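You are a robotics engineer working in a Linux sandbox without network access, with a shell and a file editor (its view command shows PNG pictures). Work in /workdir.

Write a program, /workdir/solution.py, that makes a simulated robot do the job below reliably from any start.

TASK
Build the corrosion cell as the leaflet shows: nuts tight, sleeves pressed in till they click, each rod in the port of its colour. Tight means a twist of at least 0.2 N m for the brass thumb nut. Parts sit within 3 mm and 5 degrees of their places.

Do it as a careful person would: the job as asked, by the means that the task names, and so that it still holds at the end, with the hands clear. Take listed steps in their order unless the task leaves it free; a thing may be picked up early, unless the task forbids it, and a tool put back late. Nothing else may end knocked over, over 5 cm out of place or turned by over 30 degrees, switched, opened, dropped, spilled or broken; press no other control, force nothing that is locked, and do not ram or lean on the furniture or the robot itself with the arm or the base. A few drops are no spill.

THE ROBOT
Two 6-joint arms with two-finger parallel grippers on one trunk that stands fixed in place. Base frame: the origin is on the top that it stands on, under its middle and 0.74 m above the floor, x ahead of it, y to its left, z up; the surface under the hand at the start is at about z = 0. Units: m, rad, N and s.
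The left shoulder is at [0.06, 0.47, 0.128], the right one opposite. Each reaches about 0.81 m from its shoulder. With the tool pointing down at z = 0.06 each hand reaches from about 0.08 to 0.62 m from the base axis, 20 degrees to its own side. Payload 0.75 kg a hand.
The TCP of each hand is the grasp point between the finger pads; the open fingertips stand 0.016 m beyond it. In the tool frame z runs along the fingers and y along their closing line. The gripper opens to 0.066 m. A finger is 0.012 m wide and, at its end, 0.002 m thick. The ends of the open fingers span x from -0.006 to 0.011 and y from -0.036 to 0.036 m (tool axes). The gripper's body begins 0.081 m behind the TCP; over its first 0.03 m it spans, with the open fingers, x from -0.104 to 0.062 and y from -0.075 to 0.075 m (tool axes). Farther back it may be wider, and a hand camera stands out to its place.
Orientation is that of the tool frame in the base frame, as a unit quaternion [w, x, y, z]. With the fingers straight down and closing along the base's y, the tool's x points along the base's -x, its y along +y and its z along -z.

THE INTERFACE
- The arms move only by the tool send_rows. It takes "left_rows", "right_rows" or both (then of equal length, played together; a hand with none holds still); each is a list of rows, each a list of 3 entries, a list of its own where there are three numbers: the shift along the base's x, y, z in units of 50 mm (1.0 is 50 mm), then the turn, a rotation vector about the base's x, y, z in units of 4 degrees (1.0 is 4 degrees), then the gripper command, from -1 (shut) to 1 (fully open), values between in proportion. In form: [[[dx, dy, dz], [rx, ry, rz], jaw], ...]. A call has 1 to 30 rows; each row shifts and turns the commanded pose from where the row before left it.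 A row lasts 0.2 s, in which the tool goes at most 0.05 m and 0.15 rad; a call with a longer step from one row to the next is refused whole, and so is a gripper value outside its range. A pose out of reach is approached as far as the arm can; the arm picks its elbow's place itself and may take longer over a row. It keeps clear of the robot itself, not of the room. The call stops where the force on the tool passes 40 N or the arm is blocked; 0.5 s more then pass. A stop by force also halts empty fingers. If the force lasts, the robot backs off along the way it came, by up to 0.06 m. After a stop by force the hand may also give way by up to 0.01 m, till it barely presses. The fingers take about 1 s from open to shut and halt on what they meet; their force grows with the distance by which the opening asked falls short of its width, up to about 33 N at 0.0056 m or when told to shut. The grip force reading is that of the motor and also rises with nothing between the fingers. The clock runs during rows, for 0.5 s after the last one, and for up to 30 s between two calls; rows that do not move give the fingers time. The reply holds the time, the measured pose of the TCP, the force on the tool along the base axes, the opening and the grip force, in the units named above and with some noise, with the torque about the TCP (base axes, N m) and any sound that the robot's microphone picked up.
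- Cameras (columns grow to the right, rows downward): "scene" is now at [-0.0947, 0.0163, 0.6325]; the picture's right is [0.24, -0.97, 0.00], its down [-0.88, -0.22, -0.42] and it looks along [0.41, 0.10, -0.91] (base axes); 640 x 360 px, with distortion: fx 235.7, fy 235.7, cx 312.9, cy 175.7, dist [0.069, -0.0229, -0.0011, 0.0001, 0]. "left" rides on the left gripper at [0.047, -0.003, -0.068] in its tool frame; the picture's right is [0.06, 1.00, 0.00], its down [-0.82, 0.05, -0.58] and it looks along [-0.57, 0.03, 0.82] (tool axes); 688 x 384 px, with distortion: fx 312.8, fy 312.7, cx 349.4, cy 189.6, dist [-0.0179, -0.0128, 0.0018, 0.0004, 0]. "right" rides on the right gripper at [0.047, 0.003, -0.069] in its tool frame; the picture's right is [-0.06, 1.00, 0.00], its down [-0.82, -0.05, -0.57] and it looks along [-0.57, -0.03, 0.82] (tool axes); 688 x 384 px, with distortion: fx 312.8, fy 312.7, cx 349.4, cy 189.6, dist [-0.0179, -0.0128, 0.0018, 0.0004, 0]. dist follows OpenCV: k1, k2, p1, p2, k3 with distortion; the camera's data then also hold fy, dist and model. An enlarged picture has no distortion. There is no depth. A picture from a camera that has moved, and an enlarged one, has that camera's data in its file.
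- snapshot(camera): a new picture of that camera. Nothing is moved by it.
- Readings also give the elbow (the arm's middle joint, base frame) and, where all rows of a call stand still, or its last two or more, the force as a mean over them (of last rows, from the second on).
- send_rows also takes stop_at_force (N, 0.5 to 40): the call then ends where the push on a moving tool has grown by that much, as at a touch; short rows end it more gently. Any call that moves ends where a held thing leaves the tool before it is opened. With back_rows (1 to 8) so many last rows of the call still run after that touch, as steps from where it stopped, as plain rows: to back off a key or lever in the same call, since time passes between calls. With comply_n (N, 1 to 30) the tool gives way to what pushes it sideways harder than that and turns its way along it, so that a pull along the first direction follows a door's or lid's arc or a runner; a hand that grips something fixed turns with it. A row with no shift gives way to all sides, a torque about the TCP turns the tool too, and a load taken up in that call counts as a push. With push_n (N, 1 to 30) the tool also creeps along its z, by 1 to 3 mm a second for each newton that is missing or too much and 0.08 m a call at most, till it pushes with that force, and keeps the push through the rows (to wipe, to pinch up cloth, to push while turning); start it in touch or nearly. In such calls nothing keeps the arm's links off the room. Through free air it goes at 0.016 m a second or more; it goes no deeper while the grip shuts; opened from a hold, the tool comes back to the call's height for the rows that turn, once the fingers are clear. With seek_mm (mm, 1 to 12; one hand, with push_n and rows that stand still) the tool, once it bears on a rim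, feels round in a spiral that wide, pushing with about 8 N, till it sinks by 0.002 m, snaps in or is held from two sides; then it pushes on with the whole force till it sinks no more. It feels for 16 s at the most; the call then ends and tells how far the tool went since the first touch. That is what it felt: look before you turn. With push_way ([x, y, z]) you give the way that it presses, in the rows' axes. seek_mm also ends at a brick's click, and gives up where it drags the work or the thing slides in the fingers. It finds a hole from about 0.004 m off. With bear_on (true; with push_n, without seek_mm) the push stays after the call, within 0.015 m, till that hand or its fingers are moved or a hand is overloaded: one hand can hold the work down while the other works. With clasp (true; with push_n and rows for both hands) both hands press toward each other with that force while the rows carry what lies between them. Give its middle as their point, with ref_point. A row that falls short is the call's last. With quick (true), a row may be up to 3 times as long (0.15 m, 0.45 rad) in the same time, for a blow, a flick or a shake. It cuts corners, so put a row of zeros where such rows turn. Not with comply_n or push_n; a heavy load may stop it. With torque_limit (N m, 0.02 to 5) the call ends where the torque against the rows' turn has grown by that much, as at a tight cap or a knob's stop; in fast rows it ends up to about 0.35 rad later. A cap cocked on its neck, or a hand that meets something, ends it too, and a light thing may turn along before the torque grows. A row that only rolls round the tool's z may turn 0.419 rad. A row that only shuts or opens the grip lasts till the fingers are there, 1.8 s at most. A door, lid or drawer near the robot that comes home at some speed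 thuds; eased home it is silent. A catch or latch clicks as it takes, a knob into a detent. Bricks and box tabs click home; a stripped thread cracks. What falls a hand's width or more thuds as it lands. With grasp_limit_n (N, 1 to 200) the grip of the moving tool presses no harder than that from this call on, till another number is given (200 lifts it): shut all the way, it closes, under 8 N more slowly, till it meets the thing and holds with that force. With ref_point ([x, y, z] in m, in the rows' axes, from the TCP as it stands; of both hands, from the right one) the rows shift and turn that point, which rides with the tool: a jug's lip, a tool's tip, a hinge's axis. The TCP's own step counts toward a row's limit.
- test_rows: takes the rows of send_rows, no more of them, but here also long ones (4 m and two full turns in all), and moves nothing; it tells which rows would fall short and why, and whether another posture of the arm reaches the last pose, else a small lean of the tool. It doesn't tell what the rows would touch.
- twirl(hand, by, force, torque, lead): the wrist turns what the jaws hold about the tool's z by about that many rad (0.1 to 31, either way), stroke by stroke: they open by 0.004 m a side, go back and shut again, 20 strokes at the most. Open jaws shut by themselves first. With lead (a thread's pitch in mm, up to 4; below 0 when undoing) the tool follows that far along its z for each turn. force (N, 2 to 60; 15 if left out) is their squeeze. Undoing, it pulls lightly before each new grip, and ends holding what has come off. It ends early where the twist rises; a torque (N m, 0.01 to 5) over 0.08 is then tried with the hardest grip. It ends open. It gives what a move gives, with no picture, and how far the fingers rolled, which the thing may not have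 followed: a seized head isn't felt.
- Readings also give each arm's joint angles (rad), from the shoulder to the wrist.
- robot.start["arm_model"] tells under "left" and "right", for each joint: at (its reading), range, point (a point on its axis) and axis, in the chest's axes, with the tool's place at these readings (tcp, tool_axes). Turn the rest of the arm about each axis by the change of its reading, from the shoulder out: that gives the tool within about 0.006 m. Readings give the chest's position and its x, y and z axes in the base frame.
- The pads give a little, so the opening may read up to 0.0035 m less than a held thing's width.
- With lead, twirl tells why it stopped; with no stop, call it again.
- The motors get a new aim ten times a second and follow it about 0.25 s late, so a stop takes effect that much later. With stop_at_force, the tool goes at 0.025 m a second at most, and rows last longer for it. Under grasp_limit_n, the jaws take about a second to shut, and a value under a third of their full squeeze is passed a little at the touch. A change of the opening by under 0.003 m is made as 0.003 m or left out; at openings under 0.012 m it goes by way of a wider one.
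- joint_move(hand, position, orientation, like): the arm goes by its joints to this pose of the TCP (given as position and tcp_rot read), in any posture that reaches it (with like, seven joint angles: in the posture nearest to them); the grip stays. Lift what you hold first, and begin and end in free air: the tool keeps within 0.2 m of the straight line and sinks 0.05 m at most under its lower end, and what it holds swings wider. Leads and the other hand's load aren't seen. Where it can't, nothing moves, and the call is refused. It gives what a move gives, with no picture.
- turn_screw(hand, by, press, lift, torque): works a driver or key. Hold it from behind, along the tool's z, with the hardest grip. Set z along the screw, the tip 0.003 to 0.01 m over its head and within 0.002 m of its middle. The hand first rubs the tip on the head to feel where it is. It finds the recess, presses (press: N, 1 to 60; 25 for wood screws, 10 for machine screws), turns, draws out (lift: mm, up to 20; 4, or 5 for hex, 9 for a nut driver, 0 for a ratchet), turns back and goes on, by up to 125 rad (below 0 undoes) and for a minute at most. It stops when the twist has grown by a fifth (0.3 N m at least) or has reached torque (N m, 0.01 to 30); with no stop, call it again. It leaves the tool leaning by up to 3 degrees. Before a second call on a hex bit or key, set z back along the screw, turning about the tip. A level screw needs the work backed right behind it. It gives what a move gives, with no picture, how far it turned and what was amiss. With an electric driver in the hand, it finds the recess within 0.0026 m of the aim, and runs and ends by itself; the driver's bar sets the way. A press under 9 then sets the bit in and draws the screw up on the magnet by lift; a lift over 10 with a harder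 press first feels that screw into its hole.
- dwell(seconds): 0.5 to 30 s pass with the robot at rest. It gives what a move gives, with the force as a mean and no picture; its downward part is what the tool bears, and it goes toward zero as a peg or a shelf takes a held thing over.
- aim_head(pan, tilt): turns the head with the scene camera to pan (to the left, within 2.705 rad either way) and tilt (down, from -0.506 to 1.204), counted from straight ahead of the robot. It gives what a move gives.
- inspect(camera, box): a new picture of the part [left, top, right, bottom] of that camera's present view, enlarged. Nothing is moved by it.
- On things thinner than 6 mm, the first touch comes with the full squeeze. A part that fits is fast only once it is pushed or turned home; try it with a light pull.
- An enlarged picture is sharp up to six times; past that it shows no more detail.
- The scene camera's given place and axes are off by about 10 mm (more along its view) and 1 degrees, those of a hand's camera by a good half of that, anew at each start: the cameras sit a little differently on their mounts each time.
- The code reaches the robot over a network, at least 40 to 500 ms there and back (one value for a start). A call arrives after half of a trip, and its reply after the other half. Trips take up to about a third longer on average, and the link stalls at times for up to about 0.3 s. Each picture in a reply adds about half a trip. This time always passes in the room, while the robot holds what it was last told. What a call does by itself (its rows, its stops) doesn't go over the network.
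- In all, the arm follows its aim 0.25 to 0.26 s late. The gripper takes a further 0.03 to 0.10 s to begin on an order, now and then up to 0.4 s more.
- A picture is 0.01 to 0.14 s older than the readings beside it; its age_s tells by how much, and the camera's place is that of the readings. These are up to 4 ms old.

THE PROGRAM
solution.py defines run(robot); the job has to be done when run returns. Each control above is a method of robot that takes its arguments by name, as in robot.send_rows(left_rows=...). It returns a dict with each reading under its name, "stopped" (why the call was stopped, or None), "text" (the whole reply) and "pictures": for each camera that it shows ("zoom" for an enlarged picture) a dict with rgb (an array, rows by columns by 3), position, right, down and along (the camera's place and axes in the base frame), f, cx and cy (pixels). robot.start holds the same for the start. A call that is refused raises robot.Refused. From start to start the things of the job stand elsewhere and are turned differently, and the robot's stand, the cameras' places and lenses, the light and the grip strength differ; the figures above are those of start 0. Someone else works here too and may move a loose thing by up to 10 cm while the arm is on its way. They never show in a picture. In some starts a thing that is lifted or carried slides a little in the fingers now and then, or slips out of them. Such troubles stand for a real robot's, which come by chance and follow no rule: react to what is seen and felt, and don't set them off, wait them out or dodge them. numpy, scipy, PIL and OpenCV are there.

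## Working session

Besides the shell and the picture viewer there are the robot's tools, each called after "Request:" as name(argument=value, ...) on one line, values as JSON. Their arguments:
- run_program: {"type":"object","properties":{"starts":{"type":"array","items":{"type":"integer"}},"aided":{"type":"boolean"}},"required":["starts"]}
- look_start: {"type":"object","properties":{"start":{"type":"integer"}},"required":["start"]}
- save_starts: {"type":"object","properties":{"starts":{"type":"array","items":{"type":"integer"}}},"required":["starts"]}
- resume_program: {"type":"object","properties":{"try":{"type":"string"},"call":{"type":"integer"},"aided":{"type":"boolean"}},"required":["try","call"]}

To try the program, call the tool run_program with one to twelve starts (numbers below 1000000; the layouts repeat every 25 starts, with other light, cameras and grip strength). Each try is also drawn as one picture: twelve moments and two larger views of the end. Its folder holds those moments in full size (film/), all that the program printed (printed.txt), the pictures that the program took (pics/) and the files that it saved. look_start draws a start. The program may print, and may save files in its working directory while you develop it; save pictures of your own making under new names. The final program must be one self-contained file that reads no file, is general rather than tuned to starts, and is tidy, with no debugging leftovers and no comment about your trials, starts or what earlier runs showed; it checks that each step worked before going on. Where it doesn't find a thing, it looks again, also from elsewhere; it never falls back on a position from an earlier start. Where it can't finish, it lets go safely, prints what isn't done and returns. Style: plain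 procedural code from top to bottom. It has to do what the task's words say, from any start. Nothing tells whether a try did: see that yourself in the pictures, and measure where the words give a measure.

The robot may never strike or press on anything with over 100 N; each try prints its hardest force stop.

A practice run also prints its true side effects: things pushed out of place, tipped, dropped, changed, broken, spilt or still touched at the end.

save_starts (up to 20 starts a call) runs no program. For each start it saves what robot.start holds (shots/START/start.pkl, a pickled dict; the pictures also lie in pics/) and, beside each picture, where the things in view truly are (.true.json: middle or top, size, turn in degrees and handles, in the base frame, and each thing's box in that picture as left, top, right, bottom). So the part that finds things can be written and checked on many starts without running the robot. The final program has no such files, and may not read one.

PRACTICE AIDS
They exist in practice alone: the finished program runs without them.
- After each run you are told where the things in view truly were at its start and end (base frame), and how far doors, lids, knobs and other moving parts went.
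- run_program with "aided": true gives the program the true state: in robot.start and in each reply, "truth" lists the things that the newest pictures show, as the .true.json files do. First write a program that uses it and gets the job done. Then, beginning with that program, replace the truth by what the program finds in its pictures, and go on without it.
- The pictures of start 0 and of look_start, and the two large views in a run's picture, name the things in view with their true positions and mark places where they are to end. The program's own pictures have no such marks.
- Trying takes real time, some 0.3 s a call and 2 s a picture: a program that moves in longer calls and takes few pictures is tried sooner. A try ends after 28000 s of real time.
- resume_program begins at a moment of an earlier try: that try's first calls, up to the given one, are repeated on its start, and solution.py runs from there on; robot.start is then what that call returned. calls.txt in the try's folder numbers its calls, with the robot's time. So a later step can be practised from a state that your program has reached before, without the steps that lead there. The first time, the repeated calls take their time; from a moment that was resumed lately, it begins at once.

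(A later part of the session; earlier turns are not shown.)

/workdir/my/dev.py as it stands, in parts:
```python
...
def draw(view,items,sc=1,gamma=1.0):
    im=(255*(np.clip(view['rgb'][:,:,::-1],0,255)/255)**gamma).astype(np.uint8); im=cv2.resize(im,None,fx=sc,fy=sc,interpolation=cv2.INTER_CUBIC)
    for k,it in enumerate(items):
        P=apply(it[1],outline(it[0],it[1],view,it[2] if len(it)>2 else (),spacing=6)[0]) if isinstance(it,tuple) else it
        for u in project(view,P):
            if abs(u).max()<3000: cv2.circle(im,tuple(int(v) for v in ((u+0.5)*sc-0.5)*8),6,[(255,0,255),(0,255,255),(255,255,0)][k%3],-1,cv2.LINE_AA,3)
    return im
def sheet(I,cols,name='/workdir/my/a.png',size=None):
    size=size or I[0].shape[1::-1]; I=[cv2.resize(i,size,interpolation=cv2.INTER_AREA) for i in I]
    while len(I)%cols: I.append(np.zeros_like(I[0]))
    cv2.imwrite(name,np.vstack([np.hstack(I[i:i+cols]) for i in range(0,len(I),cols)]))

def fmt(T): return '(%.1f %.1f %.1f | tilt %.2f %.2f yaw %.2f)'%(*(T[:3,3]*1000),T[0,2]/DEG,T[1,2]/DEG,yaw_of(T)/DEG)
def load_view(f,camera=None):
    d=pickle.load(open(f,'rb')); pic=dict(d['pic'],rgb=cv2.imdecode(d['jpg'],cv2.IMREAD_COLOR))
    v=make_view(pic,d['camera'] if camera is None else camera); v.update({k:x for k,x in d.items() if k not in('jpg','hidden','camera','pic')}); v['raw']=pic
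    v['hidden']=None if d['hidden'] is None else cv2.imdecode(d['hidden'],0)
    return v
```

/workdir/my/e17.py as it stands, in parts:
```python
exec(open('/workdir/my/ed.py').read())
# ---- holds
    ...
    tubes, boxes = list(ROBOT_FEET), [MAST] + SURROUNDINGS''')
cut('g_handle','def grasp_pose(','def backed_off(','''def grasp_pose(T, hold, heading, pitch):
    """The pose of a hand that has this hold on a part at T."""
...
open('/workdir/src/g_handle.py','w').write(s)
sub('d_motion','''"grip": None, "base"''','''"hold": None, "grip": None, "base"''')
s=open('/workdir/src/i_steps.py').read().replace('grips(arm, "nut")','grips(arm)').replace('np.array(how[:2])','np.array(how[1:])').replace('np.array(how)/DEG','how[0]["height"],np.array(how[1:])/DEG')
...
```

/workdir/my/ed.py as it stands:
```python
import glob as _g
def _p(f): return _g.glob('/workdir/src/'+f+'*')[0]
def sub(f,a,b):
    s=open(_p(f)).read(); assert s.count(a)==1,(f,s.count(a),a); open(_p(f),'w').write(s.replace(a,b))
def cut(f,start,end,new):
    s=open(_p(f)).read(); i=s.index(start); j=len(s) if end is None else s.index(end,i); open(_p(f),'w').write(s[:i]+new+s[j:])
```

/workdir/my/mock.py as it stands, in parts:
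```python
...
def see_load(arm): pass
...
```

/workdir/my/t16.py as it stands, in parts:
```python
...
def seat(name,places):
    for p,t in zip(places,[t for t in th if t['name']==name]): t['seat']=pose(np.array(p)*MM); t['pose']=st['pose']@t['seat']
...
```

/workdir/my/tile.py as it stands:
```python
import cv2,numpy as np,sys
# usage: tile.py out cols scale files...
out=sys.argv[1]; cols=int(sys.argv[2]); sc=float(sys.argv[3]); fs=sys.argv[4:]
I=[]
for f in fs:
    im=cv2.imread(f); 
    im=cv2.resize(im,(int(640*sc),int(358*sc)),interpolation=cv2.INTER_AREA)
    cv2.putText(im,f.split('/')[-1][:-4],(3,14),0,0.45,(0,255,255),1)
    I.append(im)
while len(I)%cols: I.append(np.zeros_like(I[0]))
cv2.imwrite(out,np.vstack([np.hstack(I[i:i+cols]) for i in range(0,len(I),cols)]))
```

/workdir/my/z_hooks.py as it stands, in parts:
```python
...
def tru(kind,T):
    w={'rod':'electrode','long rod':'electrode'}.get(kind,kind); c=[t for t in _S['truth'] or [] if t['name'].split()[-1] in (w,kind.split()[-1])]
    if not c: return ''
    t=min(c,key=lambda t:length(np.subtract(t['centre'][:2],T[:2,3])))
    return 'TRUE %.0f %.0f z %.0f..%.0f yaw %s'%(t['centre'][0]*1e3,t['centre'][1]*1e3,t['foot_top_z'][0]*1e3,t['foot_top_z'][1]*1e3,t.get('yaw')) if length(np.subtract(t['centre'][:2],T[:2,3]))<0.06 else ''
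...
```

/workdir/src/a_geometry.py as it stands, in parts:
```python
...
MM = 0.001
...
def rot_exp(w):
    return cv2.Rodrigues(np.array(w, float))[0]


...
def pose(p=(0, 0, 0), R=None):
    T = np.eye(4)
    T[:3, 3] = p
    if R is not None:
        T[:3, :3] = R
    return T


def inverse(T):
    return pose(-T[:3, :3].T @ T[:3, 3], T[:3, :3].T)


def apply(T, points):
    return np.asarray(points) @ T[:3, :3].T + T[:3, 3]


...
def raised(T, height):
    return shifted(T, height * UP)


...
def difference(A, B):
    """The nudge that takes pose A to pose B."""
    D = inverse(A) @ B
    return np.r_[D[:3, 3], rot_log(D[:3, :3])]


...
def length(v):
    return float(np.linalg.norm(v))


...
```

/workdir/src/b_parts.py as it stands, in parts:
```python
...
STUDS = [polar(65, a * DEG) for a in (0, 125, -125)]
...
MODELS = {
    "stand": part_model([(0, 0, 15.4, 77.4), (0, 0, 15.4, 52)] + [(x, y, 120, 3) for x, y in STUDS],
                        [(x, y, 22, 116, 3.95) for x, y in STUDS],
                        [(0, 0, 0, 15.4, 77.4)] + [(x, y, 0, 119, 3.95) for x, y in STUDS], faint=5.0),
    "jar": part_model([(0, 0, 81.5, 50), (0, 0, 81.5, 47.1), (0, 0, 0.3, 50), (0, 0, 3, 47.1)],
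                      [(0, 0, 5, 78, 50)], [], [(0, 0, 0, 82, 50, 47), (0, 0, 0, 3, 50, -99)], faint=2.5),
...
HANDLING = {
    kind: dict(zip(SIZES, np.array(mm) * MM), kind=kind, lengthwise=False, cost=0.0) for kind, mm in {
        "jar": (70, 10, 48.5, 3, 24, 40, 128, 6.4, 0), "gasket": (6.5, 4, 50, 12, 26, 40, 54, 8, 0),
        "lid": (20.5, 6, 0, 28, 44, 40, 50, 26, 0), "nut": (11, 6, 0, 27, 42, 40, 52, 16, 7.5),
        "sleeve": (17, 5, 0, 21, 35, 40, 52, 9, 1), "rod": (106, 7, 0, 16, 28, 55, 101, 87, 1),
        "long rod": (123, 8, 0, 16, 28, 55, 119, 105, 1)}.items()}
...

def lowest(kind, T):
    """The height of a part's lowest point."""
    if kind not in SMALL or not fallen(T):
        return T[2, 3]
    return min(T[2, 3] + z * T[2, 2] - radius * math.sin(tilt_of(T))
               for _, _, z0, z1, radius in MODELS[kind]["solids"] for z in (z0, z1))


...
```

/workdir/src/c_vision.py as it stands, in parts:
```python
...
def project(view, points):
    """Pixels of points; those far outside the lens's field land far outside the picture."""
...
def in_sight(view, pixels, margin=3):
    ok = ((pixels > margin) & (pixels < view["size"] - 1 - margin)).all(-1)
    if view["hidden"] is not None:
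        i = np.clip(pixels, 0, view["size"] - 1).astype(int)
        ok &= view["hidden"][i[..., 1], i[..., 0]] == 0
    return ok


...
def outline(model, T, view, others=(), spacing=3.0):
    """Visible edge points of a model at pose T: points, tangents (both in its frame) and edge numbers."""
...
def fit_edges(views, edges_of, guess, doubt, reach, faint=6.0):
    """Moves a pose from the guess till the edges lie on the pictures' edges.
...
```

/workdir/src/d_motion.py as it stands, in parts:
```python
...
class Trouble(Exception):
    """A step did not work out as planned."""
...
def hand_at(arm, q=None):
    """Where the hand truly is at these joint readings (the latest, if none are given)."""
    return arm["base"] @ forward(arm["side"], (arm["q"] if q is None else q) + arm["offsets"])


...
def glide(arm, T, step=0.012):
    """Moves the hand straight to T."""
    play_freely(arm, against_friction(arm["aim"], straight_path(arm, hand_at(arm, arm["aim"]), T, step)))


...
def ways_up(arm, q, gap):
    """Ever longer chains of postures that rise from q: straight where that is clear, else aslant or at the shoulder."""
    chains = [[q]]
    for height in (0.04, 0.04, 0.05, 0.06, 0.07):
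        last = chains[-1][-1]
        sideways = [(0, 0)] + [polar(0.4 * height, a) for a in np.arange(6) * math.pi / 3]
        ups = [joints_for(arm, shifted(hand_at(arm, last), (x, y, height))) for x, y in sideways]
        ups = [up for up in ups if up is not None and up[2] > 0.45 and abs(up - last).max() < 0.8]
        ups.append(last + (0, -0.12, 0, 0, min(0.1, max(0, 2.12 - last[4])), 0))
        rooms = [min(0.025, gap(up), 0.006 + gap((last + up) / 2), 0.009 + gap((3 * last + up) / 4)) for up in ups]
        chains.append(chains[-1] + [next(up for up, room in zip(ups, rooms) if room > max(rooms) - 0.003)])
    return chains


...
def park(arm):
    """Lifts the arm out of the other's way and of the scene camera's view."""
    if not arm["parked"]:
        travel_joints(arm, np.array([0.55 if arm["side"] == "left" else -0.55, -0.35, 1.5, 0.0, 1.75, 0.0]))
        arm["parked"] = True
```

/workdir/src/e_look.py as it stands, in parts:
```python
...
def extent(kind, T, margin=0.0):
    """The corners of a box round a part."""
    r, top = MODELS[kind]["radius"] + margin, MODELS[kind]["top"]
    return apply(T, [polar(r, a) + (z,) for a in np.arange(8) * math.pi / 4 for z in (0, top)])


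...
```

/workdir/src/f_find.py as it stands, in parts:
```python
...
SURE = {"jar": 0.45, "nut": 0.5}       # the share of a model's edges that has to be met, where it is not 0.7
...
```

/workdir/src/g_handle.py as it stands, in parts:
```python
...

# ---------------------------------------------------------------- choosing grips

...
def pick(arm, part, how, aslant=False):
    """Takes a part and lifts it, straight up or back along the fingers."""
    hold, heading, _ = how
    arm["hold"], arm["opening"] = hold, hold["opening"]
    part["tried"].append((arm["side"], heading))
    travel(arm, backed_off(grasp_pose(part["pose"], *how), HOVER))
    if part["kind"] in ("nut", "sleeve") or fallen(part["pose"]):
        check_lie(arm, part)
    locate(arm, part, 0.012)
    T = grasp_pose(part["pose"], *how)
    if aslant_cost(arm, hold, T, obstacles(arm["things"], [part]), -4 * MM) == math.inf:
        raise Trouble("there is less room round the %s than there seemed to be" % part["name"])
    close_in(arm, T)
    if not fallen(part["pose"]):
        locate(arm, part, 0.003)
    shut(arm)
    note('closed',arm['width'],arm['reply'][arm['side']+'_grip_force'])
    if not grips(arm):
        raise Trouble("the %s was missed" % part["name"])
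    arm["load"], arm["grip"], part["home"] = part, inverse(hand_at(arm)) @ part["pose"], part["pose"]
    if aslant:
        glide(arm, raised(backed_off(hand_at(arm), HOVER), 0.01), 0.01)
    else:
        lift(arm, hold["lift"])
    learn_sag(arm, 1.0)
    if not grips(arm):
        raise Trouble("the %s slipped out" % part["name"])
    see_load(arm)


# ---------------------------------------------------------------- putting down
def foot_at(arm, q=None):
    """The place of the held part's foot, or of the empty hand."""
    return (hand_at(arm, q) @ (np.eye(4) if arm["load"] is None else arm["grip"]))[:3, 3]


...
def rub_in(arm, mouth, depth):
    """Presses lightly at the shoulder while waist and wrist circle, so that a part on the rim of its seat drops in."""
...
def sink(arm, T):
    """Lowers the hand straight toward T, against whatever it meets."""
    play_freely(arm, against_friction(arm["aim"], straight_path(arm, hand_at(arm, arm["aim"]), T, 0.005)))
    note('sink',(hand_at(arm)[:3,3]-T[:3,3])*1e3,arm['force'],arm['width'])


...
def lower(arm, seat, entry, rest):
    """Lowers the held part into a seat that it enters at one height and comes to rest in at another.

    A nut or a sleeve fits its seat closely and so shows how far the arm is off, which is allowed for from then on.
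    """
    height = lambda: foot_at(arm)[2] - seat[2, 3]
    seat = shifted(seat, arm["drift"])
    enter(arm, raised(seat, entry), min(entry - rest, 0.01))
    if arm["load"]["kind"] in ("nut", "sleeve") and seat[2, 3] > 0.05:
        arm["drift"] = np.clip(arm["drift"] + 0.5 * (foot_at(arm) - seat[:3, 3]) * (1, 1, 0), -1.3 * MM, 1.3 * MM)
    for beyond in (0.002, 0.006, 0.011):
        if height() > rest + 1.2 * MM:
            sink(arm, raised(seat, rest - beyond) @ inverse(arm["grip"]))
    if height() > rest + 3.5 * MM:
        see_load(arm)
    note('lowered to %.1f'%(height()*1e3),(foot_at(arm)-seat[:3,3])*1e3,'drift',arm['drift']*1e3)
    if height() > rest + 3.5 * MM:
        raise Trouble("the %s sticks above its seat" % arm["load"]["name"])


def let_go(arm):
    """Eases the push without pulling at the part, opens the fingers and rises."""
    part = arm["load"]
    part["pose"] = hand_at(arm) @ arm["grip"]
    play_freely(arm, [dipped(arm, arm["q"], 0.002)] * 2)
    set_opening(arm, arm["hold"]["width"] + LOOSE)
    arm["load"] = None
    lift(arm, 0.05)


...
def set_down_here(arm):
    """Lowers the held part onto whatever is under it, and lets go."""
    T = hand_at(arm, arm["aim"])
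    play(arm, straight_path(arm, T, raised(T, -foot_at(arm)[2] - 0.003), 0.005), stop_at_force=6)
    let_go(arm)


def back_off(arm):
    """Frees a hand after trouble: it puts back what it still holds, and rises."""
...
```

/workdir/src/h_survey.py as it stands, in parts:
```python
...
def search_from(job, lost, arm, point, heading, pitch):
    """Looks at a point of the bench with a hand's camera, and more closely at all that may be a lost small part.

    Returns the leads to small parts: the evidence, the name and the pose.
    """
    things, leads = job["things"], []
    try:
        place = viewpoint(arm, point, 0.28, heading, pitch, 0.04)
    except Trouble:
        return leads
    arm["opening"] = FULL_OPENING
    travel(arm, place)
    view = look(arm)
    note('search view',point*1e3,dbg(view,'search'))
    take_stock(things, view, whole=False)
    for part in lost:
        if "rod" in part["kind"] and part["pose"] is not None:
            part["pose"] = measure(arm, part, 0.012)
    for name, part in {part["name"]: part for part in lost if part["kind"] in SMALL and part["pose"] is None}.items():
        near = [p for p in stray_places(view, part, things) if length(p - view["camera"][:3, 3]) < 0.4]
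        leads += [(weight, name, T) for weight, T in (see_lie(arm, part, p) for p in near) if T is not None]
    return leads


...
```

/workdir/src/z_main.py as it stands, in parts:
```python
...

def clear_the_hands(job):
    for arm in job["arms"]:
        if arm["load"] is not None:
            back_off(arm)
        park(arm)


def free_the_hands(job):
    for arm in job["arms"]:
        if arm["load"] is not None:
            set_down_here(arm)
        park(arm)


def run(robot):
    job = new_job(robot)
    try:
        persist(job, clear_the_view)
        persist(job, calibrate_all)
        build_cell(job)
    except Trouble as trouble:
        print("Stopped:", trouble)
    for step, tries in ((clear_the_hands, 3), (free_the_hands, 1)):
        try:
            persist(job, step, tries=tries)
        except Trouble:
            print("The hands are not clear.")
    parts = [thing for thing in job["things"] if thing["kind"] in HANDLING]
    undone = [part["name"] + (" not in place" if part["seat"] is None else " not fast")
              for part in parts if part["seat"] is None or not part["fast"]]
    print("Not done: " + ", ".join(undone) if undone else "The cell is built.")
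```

```bash
cd /workdir && grep -l 'lid sticks' runs/*/log.txt; for r in $(grep -l 'lid sticks' runs/*/log.txt); do n=$(grep -n 'lid sticks' $r | head -1 | cut -d: -f1); echo == $r; sed -n "$((n-14)),$((n+22))p" $r | grep -v line_up | sed -E 's/^\[([0-9]+)\|[0-9]+\|[0-9]+\]/\1/; s/ was \([^)]*\)//; s/ +/ /g' | cut -c1-190; done
```

```text
runs/033_start12/log.txt
runs/033_start17/log.txt
runs/039_start28/log.txt
== runs/033_start12/log.txt
199 closed 0.0284 33.1
201 load lid #47 0.90 [ 0.61 -0.42 -0.07 0.02 -0.02 0.09] (317.7 319.9 38.0 | tilt 0.0 -0.2 yaw 118.8) TRUE 312 323 z 38..66 yaw 29.0
203 load lid #48 0.91 [ 0.04 0.01 0.02 0.01 -0.04 -0.02] (336.0 -51.7 148.0 | tilt -0.6 0.3 yaw -0.1) TRUE 332 -49 z 147..178 yaw -90.0
206 load lid #49 0.90 [ 0. -0. -0.01 -0. 0.01 0.01] (334.8 -51.1 127.3 | tilt -0.5 0.2 yaw -0.1) TRUE 331 -48 z 126..156 yaw -90.0
213 dipped to -8.4 of -10.0 [-0.58 -0.93 -8.4 ] [-3.4 5.5 -6.1]
214 sink [-0.56 -1.09 6.64] [1.5 0.2 1.1] 0.0284
215 sink [-0.3 -0.89 10.1 ] [-8.7 16. -4.6] 0.0284
216 sink [-0.3 -0.83 14.59] [-6.5 12.6 2.6] 0.0284
217 load lid #50 0.90 [-0.02 -0.01 0.04 0.26 1.43 0.12] (334.0 -53.8 99.3 | tilt 0.1 0.1 yaw -0.4) TRUE 330 -51 z 99..127 yaw -90.0
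217 lowered to 5.1 [-0.55 -0.92 5.08] drift [0. 0. 0.]
217 TROUBLE the lid sticks above its seat File "solution.py", line 1474, in lower
219 load lid #51 0.91 [-0. 0.01 0.01 0. 0.03 -0.04] (334.9 -54.5 151.0 | tilt 0.1 0.1 yaw -0.6) TRUE 331 -52 z 151..179 yaw -90.0
223 load lid #52 0.90 [ 0.02 -0.01 -0.01 -0. 0.04 0. ] (321.4 316.1 15.5 | tilt -1.5 1.4 yaw 118.8) TRUE 315 320 z 12..47 yaw 29.0
224 dipped to -3.4 of -5.0 [-1.84 0.71 -3.43] [-1. 0.7 -4.5]
225 sink [-0.74 -0.61 2.06] [ 0.2 -1.2 -2.6] 0.0284
225 lowered to 0.1 [-0.66 -0.69 0.06] drift [0. 0. 0.]
228 STEP install_next ['lid'] 
228 PLAN lid left [260. -15.] 1.8877752988659087
230 measure stand #53 (334.2 -52.5 0.3 | tilt 0.1 0.0 yaw -0.3) 0.70 TRUE 330 -50 z 0..120 yaw -90.0
232 measure lid #54 (317.2 320.1 -0.2 | tilt 0.0 -0.1 yaw 118.5) 1.00 TRUE 312 323 z 0..28 yaw 29.0
236 closed in (0.1 0.4 -0.3 | tilt -0.0 0.0 yaw -0.2)
237 measure lid #55 (317.2 320.3 -0.2 | tilt 0.3 -0.1 yaw 118.5) 0.89 TRUE 312 323 z 0..28 yaw 29.0
238 closed 0.0284 33.4
240 load lid #56 0.95 [-0.36 0.83 0.02 0.05 -0.01 -0.04] (316.7 320.8 38.4 | tilt 0.2 0.1 yaw 118.7) TRUE 311 323 z 38..67 yaw 29.0
242 load lid #57 0.94 [-0.03 0.03 -0.03 0.06 0.04 0.01] (335.7 -51.4 144.6 | tilt -0.2 -0.3 yaw -0.0) TRUE 331 -49 z 143..173 yaw -90.0
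245 load lid #58 0.91 [ 0.01 0.02 -0.04 0.05 0.01 0.02] (334.0 -50.7 125.7 | tilt -0.2 0.3 yaw -0.2) TRUE 329 -48 z 125..155 yaw -90.0
248 dipped to -11.1 of -10.0 [ -0.27 -0.37 -11.12] [-5.4 10.2 -7.7]
249 sink [ 0.42 -1.4 0.46] [ 4.2 -11.4 1.7] 0.0284
249 lowered to -1.5 [ 0.44 -1.48 -1.53] drift [0. 0. 0.]
254 measure lid #59 (334.9 -53.3 93.9 | tilt 0.0 0.1 yaw -0.3) 0.99 TRUE 330 -50 z 94..122 yaw -90.0
== runs/033_start17/log.txt
185 load lid #38 0.92 [ -0.17 0.01 4.95 -2.15 -10.62 2.33] (168.0 -1.9 114.3 | tilt -8.6 5.1 yaw 160.5) TRUE 168 0 z 98..157 yaw 71.0
196 dipped to -3.5 of -10.0 [-2.86 -0.45 -3.52] [-4. 13.2 -2.3]
197 rubbed to -8.2 [-3.76 1.73 -8.17] [ 2.8 -7.3 4.6]
198 sink [-3.6 1.28 19.73] [-3. 9.8 14.5] 0.0292
199 sink [-3.6 1.28 23.73] [-4.3 12.2 16.3] 0.0292
200 sink [-3.31 1.19 28.15] [-2.6 10.4 24.5] 0.0292
201 load lid #39 0.91 [ 1.16 -0.44 -0.02 -4.94 -7.25 0.33] (171.5 -3.3 111.7 | tilt -9.0 3.3 yaw 162.7) TRUE 172 -2 z 98..153 yaw 73.0
201 lowered to 17.6 [ 0.52 -0.57 17.57] drift [0. 0. 0.]
201 TROUBLE the lid sticks above its seat File "solution.py", line 1474, in lower
203 load lid #40 0.95 [ 0.01 -0.14 0.14 -0.15 -0.2 -0.08] (171.6 -4.2 160.8 | tilt -9.2 3.2 yaw 162.7) TRUE 172 -3 z 147..202 yaw 73.0
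207 load lid #41 0.96 [-0.01 -0.01 0.02 0.01 0.06 0.02] (267.7 367.7 13.3 | tilt -2.1 1.0 yaw 157.8) TRUE 265 369 z 10..46 yaw 69.0
208 dipped to -4.6 of -5.0 [-2.51 1.63 -4.62] [-1.6 1.2 -3.8]
208 lowered to 0.4 [-2.51 1.63 0.38] drift [0. 0. 0.]
211 STEP install_next ['lid'] 
211 PLAN lid left [280. 0.] 0.8251388010110862
213 measure stand #42 (172.5 -2.8 0.1 | tilt 0.0 0.1 yaw 163.0) 0.71 TRUE 175 -2 z 0..120 yaw 74.0
215 measure lid #43 (261.5 370.8 -0.3 | tilt 0.2 0.1 yaw 157.8) 1.00 TRUE 259 372 z 0..28 yaw 69.0
219 closed in (-0.2 0.2 -0.2 | tilt 0.0 0.1 yaw 0.3)
220 measure lid #44 (261.4 370.7 -0.4 | tilt 0.4 0.1 yaw 157.7) 0.90 TRUE 259 372 z 0..28 yaw 69.0
221 closed 0.0283 32.8
223 load lid #45 0.91 [-0. 0.32 -0. 0.42 0.09 0.08] (260.5 371.9 38.3 | tilt 0.7 -0.2 yaw 157.6) TRUE 258 373 z 38..67 yaw 68.0
225 load lid #46 0.91 [ 0.03 -0. -0. -0.02 -0.04 0.01] (176.8 -3.3 147.9 | tilt 0.1 0.3 yaw 162.9) TRUE 179 -3 z 147..176 yaw 74.0
228 load lid #47 0.90 [-0. 0.01 0. 0.01 0.01 0.01] (172.9 -2.8 127.7 | tilt -0.2 0.8 yaw 162.9) TRUE 175 -2 z 126..157 yaw 74.0
229 dipped to -11.4 of -10.0 [ -0.29 0.65 -11.36] [-0.2 0.5 -3.4]
230 sink [-1.32 0.29 1.93] [ 2.5 -9.4 4.8] 0.0283
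230 lowered to -0.1 [-1.35 0.16 -0.08] drift [0. 0. 0.]
235 measure lid #48 (172.9 -2.5 93.9 | tilt -0.0 0.2 yaw 162.9) 0.97 TRUE 175 -2 z 94..122 yaw 73.0
235 seated lid [ 0.38 0.27 -0.19]
235 STEP install_next ['nut'] 
== runs/039_start28/log.txt
227 closed 0.0285 32.9
229 load lid #51 0.90 [ 0.5 -0.74 0.68 0.03 -0.08 -0.05] (425.3 373.5 37.7 | tilt 0.4 -0.1 yaw -158.0) TRUE 442 362 z 36..66 yaw 111.0
231 load lid #52 0.90 [-0.02 0.01 0.06 0.03 -0.06 0.03] (192.0 18.8 146.5 | tilt -0.1 0.7 yaw 174.8) TRUE 202 12 z 145..176 yaw 84.0
234 load lid #53 0.91 [-0.01 -0.01 0. -0.02 0. -0. ] (191.6 18.0 129.4 | tilt -0.4 1.2 yaw 175.4) TRUE 202 11 z 127..160 yaw 84.0
241 dipped to -13.6 of -10.0 [ -0.73 0.77 -13.61] [-0.6 4.7 -5.8]
242 sink [0.08 0.23 7.22] [ 1.8 -5.1 9.6] 0.0285
243 sink [ 0.11 0.13 11.34] [ 0.6 -1.8 12.5] 0.0285
244 sink [-0.01 0.5 15.49] [-4.5 16.7 6.8] 0.0285
245 load lid #54 0.89 [ 0.06 0.01 -0.24 -0.65 1.16 0.02] (191.0 17.7 99.2 | tilt 0.2 0.2 yaw 175.0) TRUE 201 10 z 99..127 yaw 84.0
245 lowered to 5.7 [ 0.2 -0.42 5.72] drift [0. 0. 0.]
245 TROUBLE the lid sticks above its seat File "solution.py", line 1655, in lower
247 load lid #55 0.91 [ 0.45 -0.02 6.79 0.43 0.21 -0.11] (190.9 16.3 142.3 | tilt 0.5 0.6 yaw 175.0) TRUE 201 9 z 141..172 yaw 84.0
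249 load lid #56 0.94 [-0. 0.03 0.09 0.02 -0.06 -0.02] (431.3 373.4 43.2 | tilt -0.3 0.0 yaw -158.4) TRUE 448 362 z 42..71 yaw 111.0
251 set down [-2.05 1.4 -0.41] [-4.9 1.7 1.1]
254 STEP install_next ['lid'] 
254 PLAN lid left [300. 0.] 0.7995546403242796
256 measure stand #57 (190.9 18.1 -0.6 | tilt -0.0 0.1 yaw 175.0) 0.74 TRUE 201 11 z 0..120 yaw 84.0
258 measure lid #58 (426.8 375.6 0.5 | tilt -0.1 -0.0 yaw -158.0) 0.99 TRUE 443 364 z 0..28 yaw 111.0
261 closed in (0.8 -0.7 -0.1 | tilt 0.1 0.0 yaw -0.3)
262 measure lid #59 (426.6 375.8 0.5 | tilt -0.1 0.0 yaw -158.1) 0.94 TRUE 443 364 z 0..28 yaw 111.0
263 closed 0.0283 32.9
265 load lid #60 0.96 [ 0.3 -0.66 -0.1 -0.23 -0.05 0.02] (424.2 375.9 37.6 | tilt 0.3 -0.1 yaw -158.0) TRUE 441 364 z 36..66 yaw 111.0
267 load lid #61 0.95 [ 0.02 -0.02 -0.07 -0.02 0.03 -0.02] (190.5 21.6 145.4 | tilt 0.2 0.1 yaw 174.8) TRUE 201 14 z 145..174 yaw 84.0
270 load lid #62 0.96 [-0.01 -0.01 0.04 -0.01 -0.02 0. ] (191.3 16.3 129.3 | tilt -0.3 1.2 yaw 175.2) TRUE 201 9 z 128..159 yaw 84.0
275 dipped to -12.3 of -10.0 [ -0. 0.99 -12.33] [ 2.3 -5.8 -2.1]
276 sink [-0.32 0.54 2.27] [ 3.1 -4.8 1.3] 0.0283
276 lowered to 0.3 [-0.24 0.45 0.27] drift [0. 0. 0.]
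281 measure lid #63 (190.8 17.8 93.8 | tilt -0.1 0.1 yaw 175.2) 0.99 TRUE 201 11 z 94..122 yaw 84.0
281 seated lid [-0.15 -0.32 0.32]
281 STEP clear_the_hands [] 
```

```bash
cd /workdir && ls runs/039_start28/dbg | head -40 | tr '\n' ' '; cat > my/t54.py <<'EOF'
exec(open('/workdir/my/dev.py').read())
I=[]
for f in sys.argv[1:]:
    v=load_view(f); T=v['T']
    for x,y in STUDS:
        P=apply(T,[(x*MM,y*MM,z*MM) for z in (80,122)]); u=project(v,P)
        c=u.mean(0); h=int(max(40,0.7*length(u[1]-u[0])))
        if not in_sight(v,u).all(): continue
        im=draw(v,[apply(T,[(x*MM+d[0],y*MM+d[1],z*MM) for z in (94,99,104,111,120) for d in [0.008*v['camera'][:2,0]]])],4,0.8)
        im=cv2.getRectSubPix(im,(8*h,8*h),tuple(c*4)); I.append(im)
print(len(I)); sheet(I[:8],4,size=(380,380))
EOF
python3 my/t54.py runs/039_start28/dbg/*cal_stand.pkl
```

```text
001_scene.jpg 001_scene.pkl 002_cal_stand.jpg 002_cal_stand.pkl 003_cal_stand.jpg 003_cal_stand.pkl 004_cal_stand.jpg 004_cal_stand.pkl 005_cal_stand.jpg 005_cal_stand.pkl 006_cal_stand.jpg 006_cal_stand.pkl 007_cal_stand.jpg 007_cal_stand.pkl 008_cal_stand.jpg 008_cal_stand.pkl 009_cal_stand.jpg 009_cal_stand.pkl 010_cal_stand.jpg 010_cal_stand.pkl 011_cal_stand.jpg 011_cal_stand.pkl 012_cal_lid.jpg 012_cal_lid.pkl 013_cal_lid.jpg 013_cal_lid.pkl 014_scene.jpg 014_scene.pkl 015_jar.jpg 015_jar.pkl 016_jar.jpg 016_jar.pkl 017_load_jar.jpg 017_load_jar.pkl 018_scene.jpg 018_scene.pkl 019_search.jpg 019_search.pkl 020_search.jpg 020_search.pkl 29
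```

View /workdir/my/a.png

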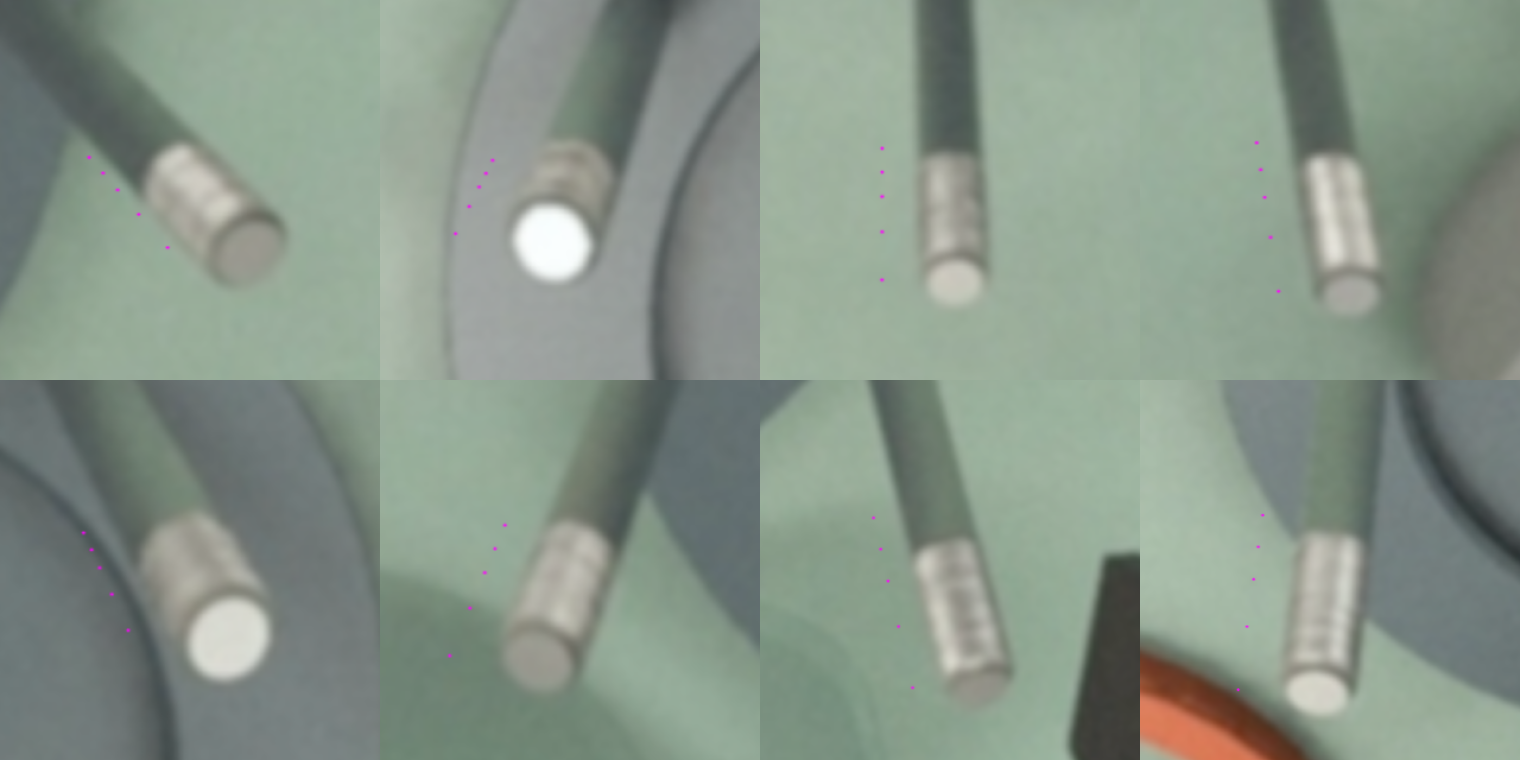

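```bash
cd /workdir && for r in runs/03[2389]_*; do grep -n 'left the tool\|slipped out\|held thing' $r/log.txt | grep -v TROUBLE | while IFS=: read n rest; do echo "$r $(sed -n "$((n-3)),$((n-1))p" $r/log.txt | tail -1 | sed -E 's/^\[([0-9]+)\|[0-9]+\|[0-9]+\]/\1/' | cut -c1-50) || $(echo $rest | sed -E 's/.*stopped in/stopped in/' | cut -c1-60) || $(sed -n "1,${n}p" $r/log.txt | grep STEP | tail -1 | cut -d']' -f2-)"; done; done
```

```text
runs/032_start5 206 closed 0.0258 33.2 || stopped in row 6 (right hand): the held thing left the tool; ||  STEP install_next ['nut'] 
runs/033_start10 187 load nut #41 0.77 [ 0.34  0.08  0.81  0.04 -1. || stopped in row 8 (right hand): the held thing left the tool; ||  STEP install_next ['nut'] 
runs/033_start12 148 load gasket #34 0.96 [-0.43  0.22  0.12  0.24  || stopped in row 5 (left hand): the held thing left the tool;  ||  STEP install_next ['gasket'] 
runs/033_start12 263 closed 0.0259 33.2 || stopped in row 6 (right hand): the held thing left the tool; ||  STEP install_next ['nut'] 
runs/038_start34 196 closed 0.0259 33.3 || stopped in row 5 (right hand): the held thing left the tool; ||  STEP install_next ['nut'] 
runs/038_start34 252 closed 0.0259 33.1 || stopped in row 5 (left hand): the held thing left the tool;  ||  STEP install_next ['nut'] 
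runs/038_start41 116 closed 0.0113 32.9 || stopped in row 6 (left hand): the held thing left the tool;  ||  STEP install_next ['gasket'] 
runs/038_start41 269 load nut #75 0.80 [ 1.77  0.35  0.15 -0.39  0. || stopped in row 10 (right hand): the held thing left the tool ||  STEP install_next ['nut'] 
runs/039_start17 230 load lid #48 0.89 [0.61 0.8  0.93 0.51 0.2  0. || stopped in row 8 (left hand): the held thing left the tool;  ||  STEP install_next ['lid'] 
```

```bash
cd /workdir && cat my/mock.py | head -150; python3 my/tile.py my/a.png 2 0.5 $(ls runs/039_start12/film/* | tail -2) $(ls runs/039_start18/film/* | tail -1) $(ls runs/039_start8/film/* | tail -1); ls runs/039_start12/film runs/039_start12/dbg | tail -50 | tr '\n' ' '
```

```text
# kinematic mock of the whole job: python3 my/mock.py seed layouts...
src=open('/workdir/my/t15.py').read(); exec(src[:src.index('for s in [int')])
import traceback,os
LOG=[]
def note(*a):
    if a[0] in('TROUBLE','route'): LOG.append(' '.join(map(str,a[:4])))
    if a[0]=='PLAN' and a[1]=='RESCUE': LOG.append('RESCUE(%.1f %s)'%(a[4],a[5] and a[5][0][0]+"%.0f h%.0f"%(a[5][2][1],a[5][1]*1e3)))
    elif a[0]=='PLAN' and (a[2] or not os.environ.get('FALL')): LOG.append('%s%s%.0f'%(a[1][0],(a[2] or 'X')[0].upper(),a[3][1] if a[2] else 0))
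dbg=fmt=tru=checkpoint=trouble_picture=lambda *a,**k:''
class Refused(Exception): pass
rng=np.random.default_rng(int(sys.argv[1]))
def play(arm,path,**o):
    cmds=[arm['command']]+[command_for(arm,q) for q in path]; rows_between(cmds,arm['opening']); arm['parked']=False
    arm['aim']=np.array(path[-1]); arm['q']=arm['aim'].copy(); arm['command']=cmds[-1]; arm['force']=np.zeros(3)
    tip=apply(hand_at(arm),TIP); near=min((t for t in arm['things'] if t['kind'] in HANDLING and t['pose'] is not None),key=lambda t:abs(apart(t['pose'],pose(tip))-HANDLING[t['kind']]['aside'])+abs(tip[2]-t['pose'][2,3]-HANDLING[t['kind']]['height']) if not fallen(t['pose']) else length(head_of(t['kind'],t['pose'])-tip)-0.005)
    arm['width']=arm['opening'] if arm['opening']>0 else arm["hold"]["width"]
    if arm['load'] is not None and arm['opening']==0: near=arm['load']
    if 'torque_limit' in o and nut_height(near)<=1e-6: return 'torque'
    s=arm['load'] or near
    if s['kind']=='sleeve' and not s.get('snapped') and tip[2]>0.05 and abs(tip[2]-(0.117 if apart(pose(tip),the(arm['things'],'stand')['pose'])>0.015 else 0.135)-(-0.012 if arm['load'] else 0))<0.003 and apart(pose(tip),the(arm['things'],'stand')['pose'])<0.045 and (not arm['load'] or rng.random()<0.3):
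        s['snapped']=True; arm['sounds'].append('snap')
def regain_command(arm): arm['sure']=True
def look(arm,points=None): pass
def see_load(arm): pass
def measure(arm,part,radius): return part['pose']
def find(job,wanted):
    if any(t['pose'] is None for t in wanted): raise SystemError
def check_lie(arm,part): pass
_install_all=install_all
def install_all(job,name,places):
    th=job['things']; c=[t for t in th if t['name']==name]
    if os.environ.get('FALL') and c[0]['kind'] in SMALL and name not in('yellow rod','blue rod'):
        t=c[rng.integers(len(c))]; k=t['kind']; tilt=88 if 'rod' in k else rng.choice([90,180])
        for _ in range(500):
            T=resting(k,rot_z(rng.uniform(0,7))@rot_y(tilt*DEG),np.r_[t['pose'][:2,3]+polar(rng.uniform(0,0.12),rng.uniform(0,7)),0])
            if distances(load_points(k,T)[:,:3],obstacles(th,[t])).min()>0.002: t['pose']=T; break
        LOG.append('<%s %d at %.0f %.0f>'%(k,tilt,*T[:2,3]*1e3))
        saved=[(x,x['pose']) for x in c]; t1=time.time()
        try: _install_all(job,name,places)
        except SystemError:
            LOG.append('NOPLAN!!')
            for x,p in zip(c,places): x['seat']=pose(np.array(p)*MM); x['pose']=the(th,'stand')['pose']@x['seat']
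        LOG.append('(%.0fs)'%(time.time()-t1))
    else: _install_all(job,name,places)
_print=print
for s in [int(a) for a in sys.argv[2:]] or range(20):
    job=layout(s); th=job['things']; job['robot'].Refused=Refused; LOG.clear(); t0=time.time()
    if the(th,'stand')['pose'] is None: continue
    for t in [t for t in th if t['pose'] is None]:
        while t['pose'] is None:
            T=upright(rng.uniform(0.15,0.45),rng.uniform(-0.4,0.3))
            if 'rod' in t['kind']: t['pose']=the(th,'rack')['pose']@pose((0,min(RACK_SLOTS,key=lambda y:-min(apart(the(th,'rack')['pose']@pose((0,y,0)),r['pose']) for r in th if 'colour' in r and r['pose'] is not None)),0.006))
            elif distances(T[None,:3,3]+(0,0,0.01),obstacles(th))[0]>0.02+MODELS[t['kind']]['radius']: t['pose']=T
    if int(sys.argv[1]):
        movers=[t for t in th if t['kind'] in('jar','gasket','lid','nut','sleeve')]
        for t in [movers[i] for i in rng.permutation(len(movers))[:4]]:
            for _ in range(50):
                T=shifted(t['pose'],polar(rng.uniform(0.03,0.1),rng.uniform(0,7))+(0,))
                if distances(T[None,:3,3]+(0,0,0.01),obstacles(th,[t]))[0]>0.01+MODELS[t['kind']]['radius'] and T[0,3]>0.06: t['pose']=T; break
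    print=lambda *a:None
    try:
        for a in job['arms']:
            a['reply']=job['robot'].start
            if hand_at(a)[2,3]<0.3: play(a,[a['aim']-SHOULDER_JOINT*0.3])
            park(a)
        build_cell(job); clear_the_hands(job); res='ok clicks %d'%clicks(job['arms'][0])
    except Trouble as t: res='FAILED %s'%t
    _print(s,'%.0fs'%(time.time()-t0),res,*LOG,flush=True)
072_search.jpg 072_search.pkl 073_scene.jpg 073_scene.pkl 074_search.jpg 074_search.pkl 075_search.jpg 075_search.pkl 076_search.jpg 076_search.pkl 077_search.jpg 077_search.pkl 078_search.jpg 078_search.pkl 079_search.jpg 079_search.pkl 080_search.jpg 080_search.pkl 081_search.jpg 081_search.pkl 082_search.jpg 082_search.pkl 083_search.jpg 083_search.pkl 084_search.jpg 084_search.pkl 085_search.jpg 085_search.pkl 086_search.jpg 086_search.pkl 087_search.jpg 087_search.pkl 088_search.jpg 088_search.pkl 089_search.jpg 089_search.pkl  runs/039_start12/film: 00_0s.png 01_48s.png 02_70s.png 03_103s.png 04_134s.png 05_170s.png 06_211s.png 07_250s.png 08_312s.png 09_391s.png 10_487s.png 11_575s.png 
```

```bash
cd /workdir && cat > my/e18.py <<'EOF'
exec(open('/workdir/my/ed.py').read())
cut('g_handle','def see_load(arm):','# ---------------------------------------------------------------- choosing grips','''def see_load(arm):
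    """Measures how the held part sits in the fingers. Returns how far it has slid since it was last seen."""
    kind, hold = arm["load"]["kind"], arm["hold"]
    view = look(arm, extent(kind, hand_at(arm) @ arm["grip"], 0.008))
    hand, model = hand_at(arm), MODELS[kind]
    pinch = hand @ pose((0, 0, 0.008))
    part = inverse(pinch) @ hand @ arm["grip"]

    def edges_of(T, view):
        points, tangents, _ = outline(model, T @ part, view)
        return apply(part, points), tangents @ part[:3, :3].T

    def fit(slide, swing, lean, droop=0.0):
        doubt = [0.002, 0.001, 0.002, 0.4 * lean + 0.2 * abs(droop), lean, 0.03 if model["radius"] > 0.02 else 0]
        guess = pinch @ pose((0, 0, slide), rot_exp((-droop * np.sign(hold["aside"]), swing, 0)))
        T, share, _ = fit_edges([view], edges_of, guess, doubt, 0.003, model["faint"])
        return share - 0.3 * abs(swing) - 3 * max(0, slide - 0.003), T

    fits = [fit(*start) for start in [(0, 0, 0.006), (0.003, 0, 0.006), (0, 0, 0.05), (0.003, 0, 0.05),
                                      (0, 0.04, 0.05), (0, -0.04, 0.05)]]
    if max(share for share, _ in fits) < 0.55:
        fits += [fit(0.001, 0.12 * k, 0.08) for k in (-3, -2, -1, 1, 2, 3)]
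        fits += [fit(slide, 0, 0.03, droop) for slide in np.arange(0.006, model["top"] - hold["height"] + hold["depth"], 0.0035)[:5]
                 for droop in ((0, 0.08, 0.16, 0.24) if hold["aside"] else (0,))]
    share, T = max(fits, key=lambda entry: entry[0])
    note('load',kind,dbg(view,'load_'+kind,(kind,T@part),T=T@part,hand=hand,grip=arm['grip'],width=arm['width'],hold=hold),'%.2f'%share,difference(pinch,T)*[1e3,1e3,1e3,57.3,57.3,57.3],fmt(T@part),tru(kind,T@part))
    if share < (0.3 if kind in SURE else 0.4):
        return 0.0
    arm["grip"] = inverse(hand) @ T @ part
    return length(difference(pinch, T)[:3])


''')
sub('g_handle','''        raise Trouble("the %s slipped out" % part["name"])
    see_load(arm)
''','''        raise Trouble("the %s slipped out" % part["name"])
    if see_load(arm) > 0.008:
        raise Trouble("the %s has slid far in the fingers" % part["name"])
''')
sub('d_motion','up[2] > 0.45 and','up[2] > 0.55 and')
cut('g_handle','''    for beyond in (0.002, 0.006, 0.011):''','def let_go','''    for attempt in range(2):
        if attempt:
            glide(arm, raised(seat, height()) @ inverse(arm["grip"]))
            rub_in(arm, seat, 0.007)
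            note('rubbed past to %.1f'%(height()*1e3))
        for beyond in (0.002, 0.006, 0.011):
            if height() > rest + 1.2 * MM:
                sink(arm, raised(seat, rest - beyond) @ inverse(arm["grip"]))
        if height() > rest + 3.5 * MM:
            see_load(arm)
        note('lowered to %.1f'%(height()*1e3),(foot_at(arm)-seat[:3,3])*1e3,'drift',arm['drift']*1e3)
        if height() < rest + 3.5 * MM:
            return
    raise Trouble("the %s sticks above its seat" % arm["load"]["name"])


''')
cut('z_main','def clear_the_hands','def run(robot)','''def clear_the_hands(job):
    """Puts back what a hand still holds, and lifts the hands away."""
    for arm in job["arms"]:
        if arm["load"] is not None:
            back_off(arm)
        park(arm)


def free_the_hands(job):
    """The last resort for a hand that cannot put its load back."""
    for arm in job["arms"]:
        if arm["load"] is not None:
            set_down_here(arm)
        park(arm)


''')
sub('z_main','''        except Trouble:
            print("The hands are not clear.")
''','''            break
        except Trouble as trouble:
            print("Stopped:", trouble)
    else:
        print("The hands are not clear.")
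''')
EOF
python3 my/e18.py && sed -i 's/^def see_load(arm): pass/def see_load(arm): return 0.0/' my/mock.py && cat > my/t55.py <<'EOF'
exec(open('/workdir/my/dev.py').read())
# replays see_load on saved views; prints those where the result differs much from the logged one
def note(*a): R['s']=a[3]; R['d']=a[4]
dbg=tru=lambda *a,**k:''
R={}
for f in sys.argv[1:]:
    v=load_view(f); kind=f.split('load_')[1][:-4].replace('_',' ')
    hold=HANDLING[kind]; hold=dict(hold,aside=-np.sign(v['grip'][1,3])*hold['aside'])
    arm={'load':{'kind':kind},'hold':hold,'grip':v['grip']}
    look=lambda *a:v; hand_at=lambda *a:v['hand']
    s=see_load(arm); d=difference(v['T'],v['hand']@arm['grip'])
    if length(d[:3])>0.0025 or s>0.006: print(f[5:],R['s'],R['d'],'slid %.1f'%(s*1e3),'vs logged',d[:3]*1e3,flush=True)
EOF
(python3 my/t55.py runs/03[89]_*/dbg/*load_jar.pkl > my/o1.txt &  python3 my/t55.py runs/039_*/dbg/*load_{gasket,lid}.pkl > my/o2.txt; wait); cat my/o1.txt my/o2.txt; ls runs/03[89]_*/dbg/*load_jar.pkl | wc -l
```

```text
94Traceback (most recent call last):
  File "/workdir/my/t55.py", line 11, in <module>
    s=see_load(arm); d=difference(v['T'],v['hand']@arm['grip'])
  File "/workdir/src/g_handle.py", line 91, in see_load
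    note('load',kind,dbg(view,'load_'+kind,(kind,T@part),T=T@part,hand=hand,grip=arm['grip'],width=arm['width'],hold=hold),'%.2f'%share,difference(pinch,T)*[1e3,1e3,1e3,57.3,57.3,57.3],fmt(T@part),tru(kind,T@part))
                                                                                                   ~~~^^^^^^^^^
KeyError: 'width'
Traceback (most recent call last):
  File "/workdir/my/t55.py", line 11, in <module>
    s=see_load(arm); d=difference(v['T'],v['hand']@arm['grip'])
  File "/workdir/src/g_handle.py", line 91, in see_load
    note('load',kind,dbg(view,'load_'+kind,(kind,T@part),T=T@part,hand=hand,grip=arm['grip'],width=arm['width'],hold=hold),'%.2f'%share,difference(pinch,T)*[1e3,1e3,1e3,57.3,57.3,57.3],fmt(T@part),tru(kind,T@part))
                                                                                                   ~~~^^^^^^^^^
KeyError: 'width'
```

```bash
cd /workdir && sed -i "s/arm={'load':{'kind':kind},/arm={'width':0,'load':{'kind':kind},/" my/t55.py && (python3 my/t55.py runs/03[89]_*/dbg/*load_jar.pkl > my/o1.txt &  python3 my/t55.py runs/039_*/dbg/*load_{gasket,lid}.pkl > my/o2.txt; wait); cat my/o1.txt my/o2.txt
```

```text
038_start28/dbg/018_load_jar.pkl 0.62 [ 0.25 -1.07  1.44  0.46  0.63 -0.29] slid 1.8 vs logged [-1.79  0.53 -1.67]
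038_start30/dbg/020_load_jar.pkl 0.67 [ 0.3   0.14  0.4  -0.03  0.07  0.1 ] slid 0.5 vs logged [ 2.16 -0.5  -1.87]
038_start33/dbg/020_load_jar.pkl 0.51 [ 0.48 -0.94  4.51 -0.22  0.26 -0.28] slid 4.6 vs logged [-1.11  0.45 -4.04]
038_start41/dbg/018_load_jar.pkl 0.69 [-0.83  0.2   9.79 -0.49  0.01  0.27] slid 9.8 vs logged [ 3.96 -1.89 -7.05]
039_start1/dbg/017_load_jar.pkl 0.48 [ 0.71  0.39 -1.44 -0.33  1.62  0.48] slid 1.7 vs logged [1.95 3.66 7.46]
039_start14/dbg/017_load_jar.pkl 0.49 [-0.63 -0.97  2.41  0.42 -0.9  -0.77] slid 2.7 vs logged [-0.05 -1.31 -2.25]
039_start17/dbg/022_load_jar.pkl 0.59 [-0.16  0.61  2.28  0.4  -0.65 -0.07] slid 2.4 vs logged [ 1.16 -1.12 -2.25]
039_start2/dbg/021_load_jar.pkl 0.48 [-0.52  0.36 20.47  9.13 -0.43  0.33] slid 20.5 vs logged [  6.01  -8.21 -27.38]
039_start2/dbg/022_load_jar.pkl 0.46 [ 0.51  0.35  9.47 13.41 -0.02 -0.29] slid 9.5 vs logged [ 11.31 -11.74 -16.03]
039_start2/dbg/024_load_jar.pkl 0.54 [-0.51 -0.58 20.16 -0.06  1.58  0.23] slid 20.2 vs logged [  5.98   8.77 -19.2 ]
039_start2/dbg/025_load_jar.pkl 0.56 [ 0.71 -0.55 13.27 -0.03  1.33 -0.47] slid 13.3 vs logged [-1.94 -2.09 -7.35]
039_start2/dbg/026_load_jar.pkl 0.50 [ 0.5  -0.02  8.81  0.27  1.47 -0.44] slid 8.8 vs logged [-1.66 -1.73 -1.13]
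039_start2/dbg/032_load_jar.pkl 0.54 [ 0.08 -0.21  0.03  0.01 -0.07 -0.07] slid 0.2 vs logged [-0.97 -0.02  2.5 ]
039_start6/dbg/029_load_gasket.pkl 0.93 [  1.69  -0.6    4.73 -13.12   1.96   0.85] slid 5.1 vs logged [  3.05   1.95 -11.67]
039_start28/dbg/055_load_lid.pkl 0.91 [ 0.45 -0.01  6.79  0.46  0.21 -0.11] slid 6.8 vs logged [0.01 0.   0.  ]
```

```bash
cd /workdir && cat > my/e19.py <<'EOF'
exec(open('/workdir/my/ed.py').read())
sub('b_parts','''def lowest(kind, T):''','''def overlap(hold):
    """How far the fingers reach down a part."""
    return MODELS[hold["kind"]]["top"] - hold["height"] + hold["depth"]


def lowest(kind, T):''')
sub('g_handle','''np.arange(0.006, model["top"] - hold["height"] + hold["depth"], 0.0035)[:5]''','''np.arange(0.006, overlap(hold), 0.0035)[:5]''')
sub('g_handle','''if see_load(arm) > 0.008:''','''if see_load(arm) > 0.6 * overlap(hold):''')
EOF
python3 my/e19.py && (timeout 560 python3 my/mock.py 0 0 3 5 7 > my/o1.txt 2>&1 & FALL=1 timeout 560 python3 my/mock.py 1 4 9 > my/o2.txt 2>&1; wait); cat my/o1.txt my/o2.txt
```

```text
0 48s ok clicks 6 jL0 gL0 lL5 nR0 nR0 nR0 sR0 sL0 sR0 sR0 sL0 sR0 gR15 rR15 rR15 yR15 bR15 pR15
3 66s ok clicks 6 jL0 gL0 lL0 nR0 nR0 nR-10 sR0 sR0 sR-20 sL0 sR0 sR-15 gR15 rR15 rR15 yR15 bR15 pR15
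5 62s ok clicks 6 jL0 gL0 lL0 nR0 nR5 nR0 sR0 sR0 sR0 sR0 sL0 sR0 gR15 rR15 rR15 yR15 bR15 pR15
7 97s ok clicks 6 jL0 gL0 lL0 nR-10 nX0 nR-10 nX0 RESCUE(inf None) RESCUE(inf None) RESCUE(inf None) nR35 sR10 sL0 sR5 sR-15 sL10 sR10 gR20 rR20 route 0.022 0.0 (0, 2, [16, 81, 18, 13]) rR15 yR15 bR20 pR20
4 93s ok clicks 6 jL0 gL0 lL0 <nut 90 at 330 -167> nR0 nR0 RESCUE(3.0 r50 h11) nR0 (11s) <sleeve 90 at 296 101> sR5 sL0 sR0 sR0 sR0 RESCUE(inf None) RESCUE(3.3 l10 h11) RESCUE(1.8 l50 h17) sL0 (43s) <long rod 88 at 575 -211> RESCUE(3.0 r-5 h123) gR25 (3s) <rod 88 at 333 -16> rR15 RESCUE(2.0 l10 h106) route 0.022 0.008 (2, 1, [16, 14, 39, 72, 32]) rR35 (10s) yR15 bR15 <rod 88 at 404 -388> RESCUE(3.3 r15 h20) pL-40 (6s)
9 92s ok clicks 6 jL0 gL0 lL0 <nut 90 at 395 35> nR0 nR0 RESCUE(inf None) RESCUE(1.3 l0 h11) RESCUE(2.6 l50 h11) nL0 (19s) <sleeve 180 at 219 -83> sR0 sL10 sR0 sR0 sR0 RESCUE(inf None) RESCUE(2.9 r-40 h17) RESCUE(1.8 r-40 h17) sL0 (30s) <long rod 88 at 166 -346> RESCUE(2.1 r-10 h123) gR25 (4s) <rod 88 at 331 -483> rR15 rR-45 (3s) yR15 bR15 <rod 88 at 202 -443> pR-25 (1s)
```

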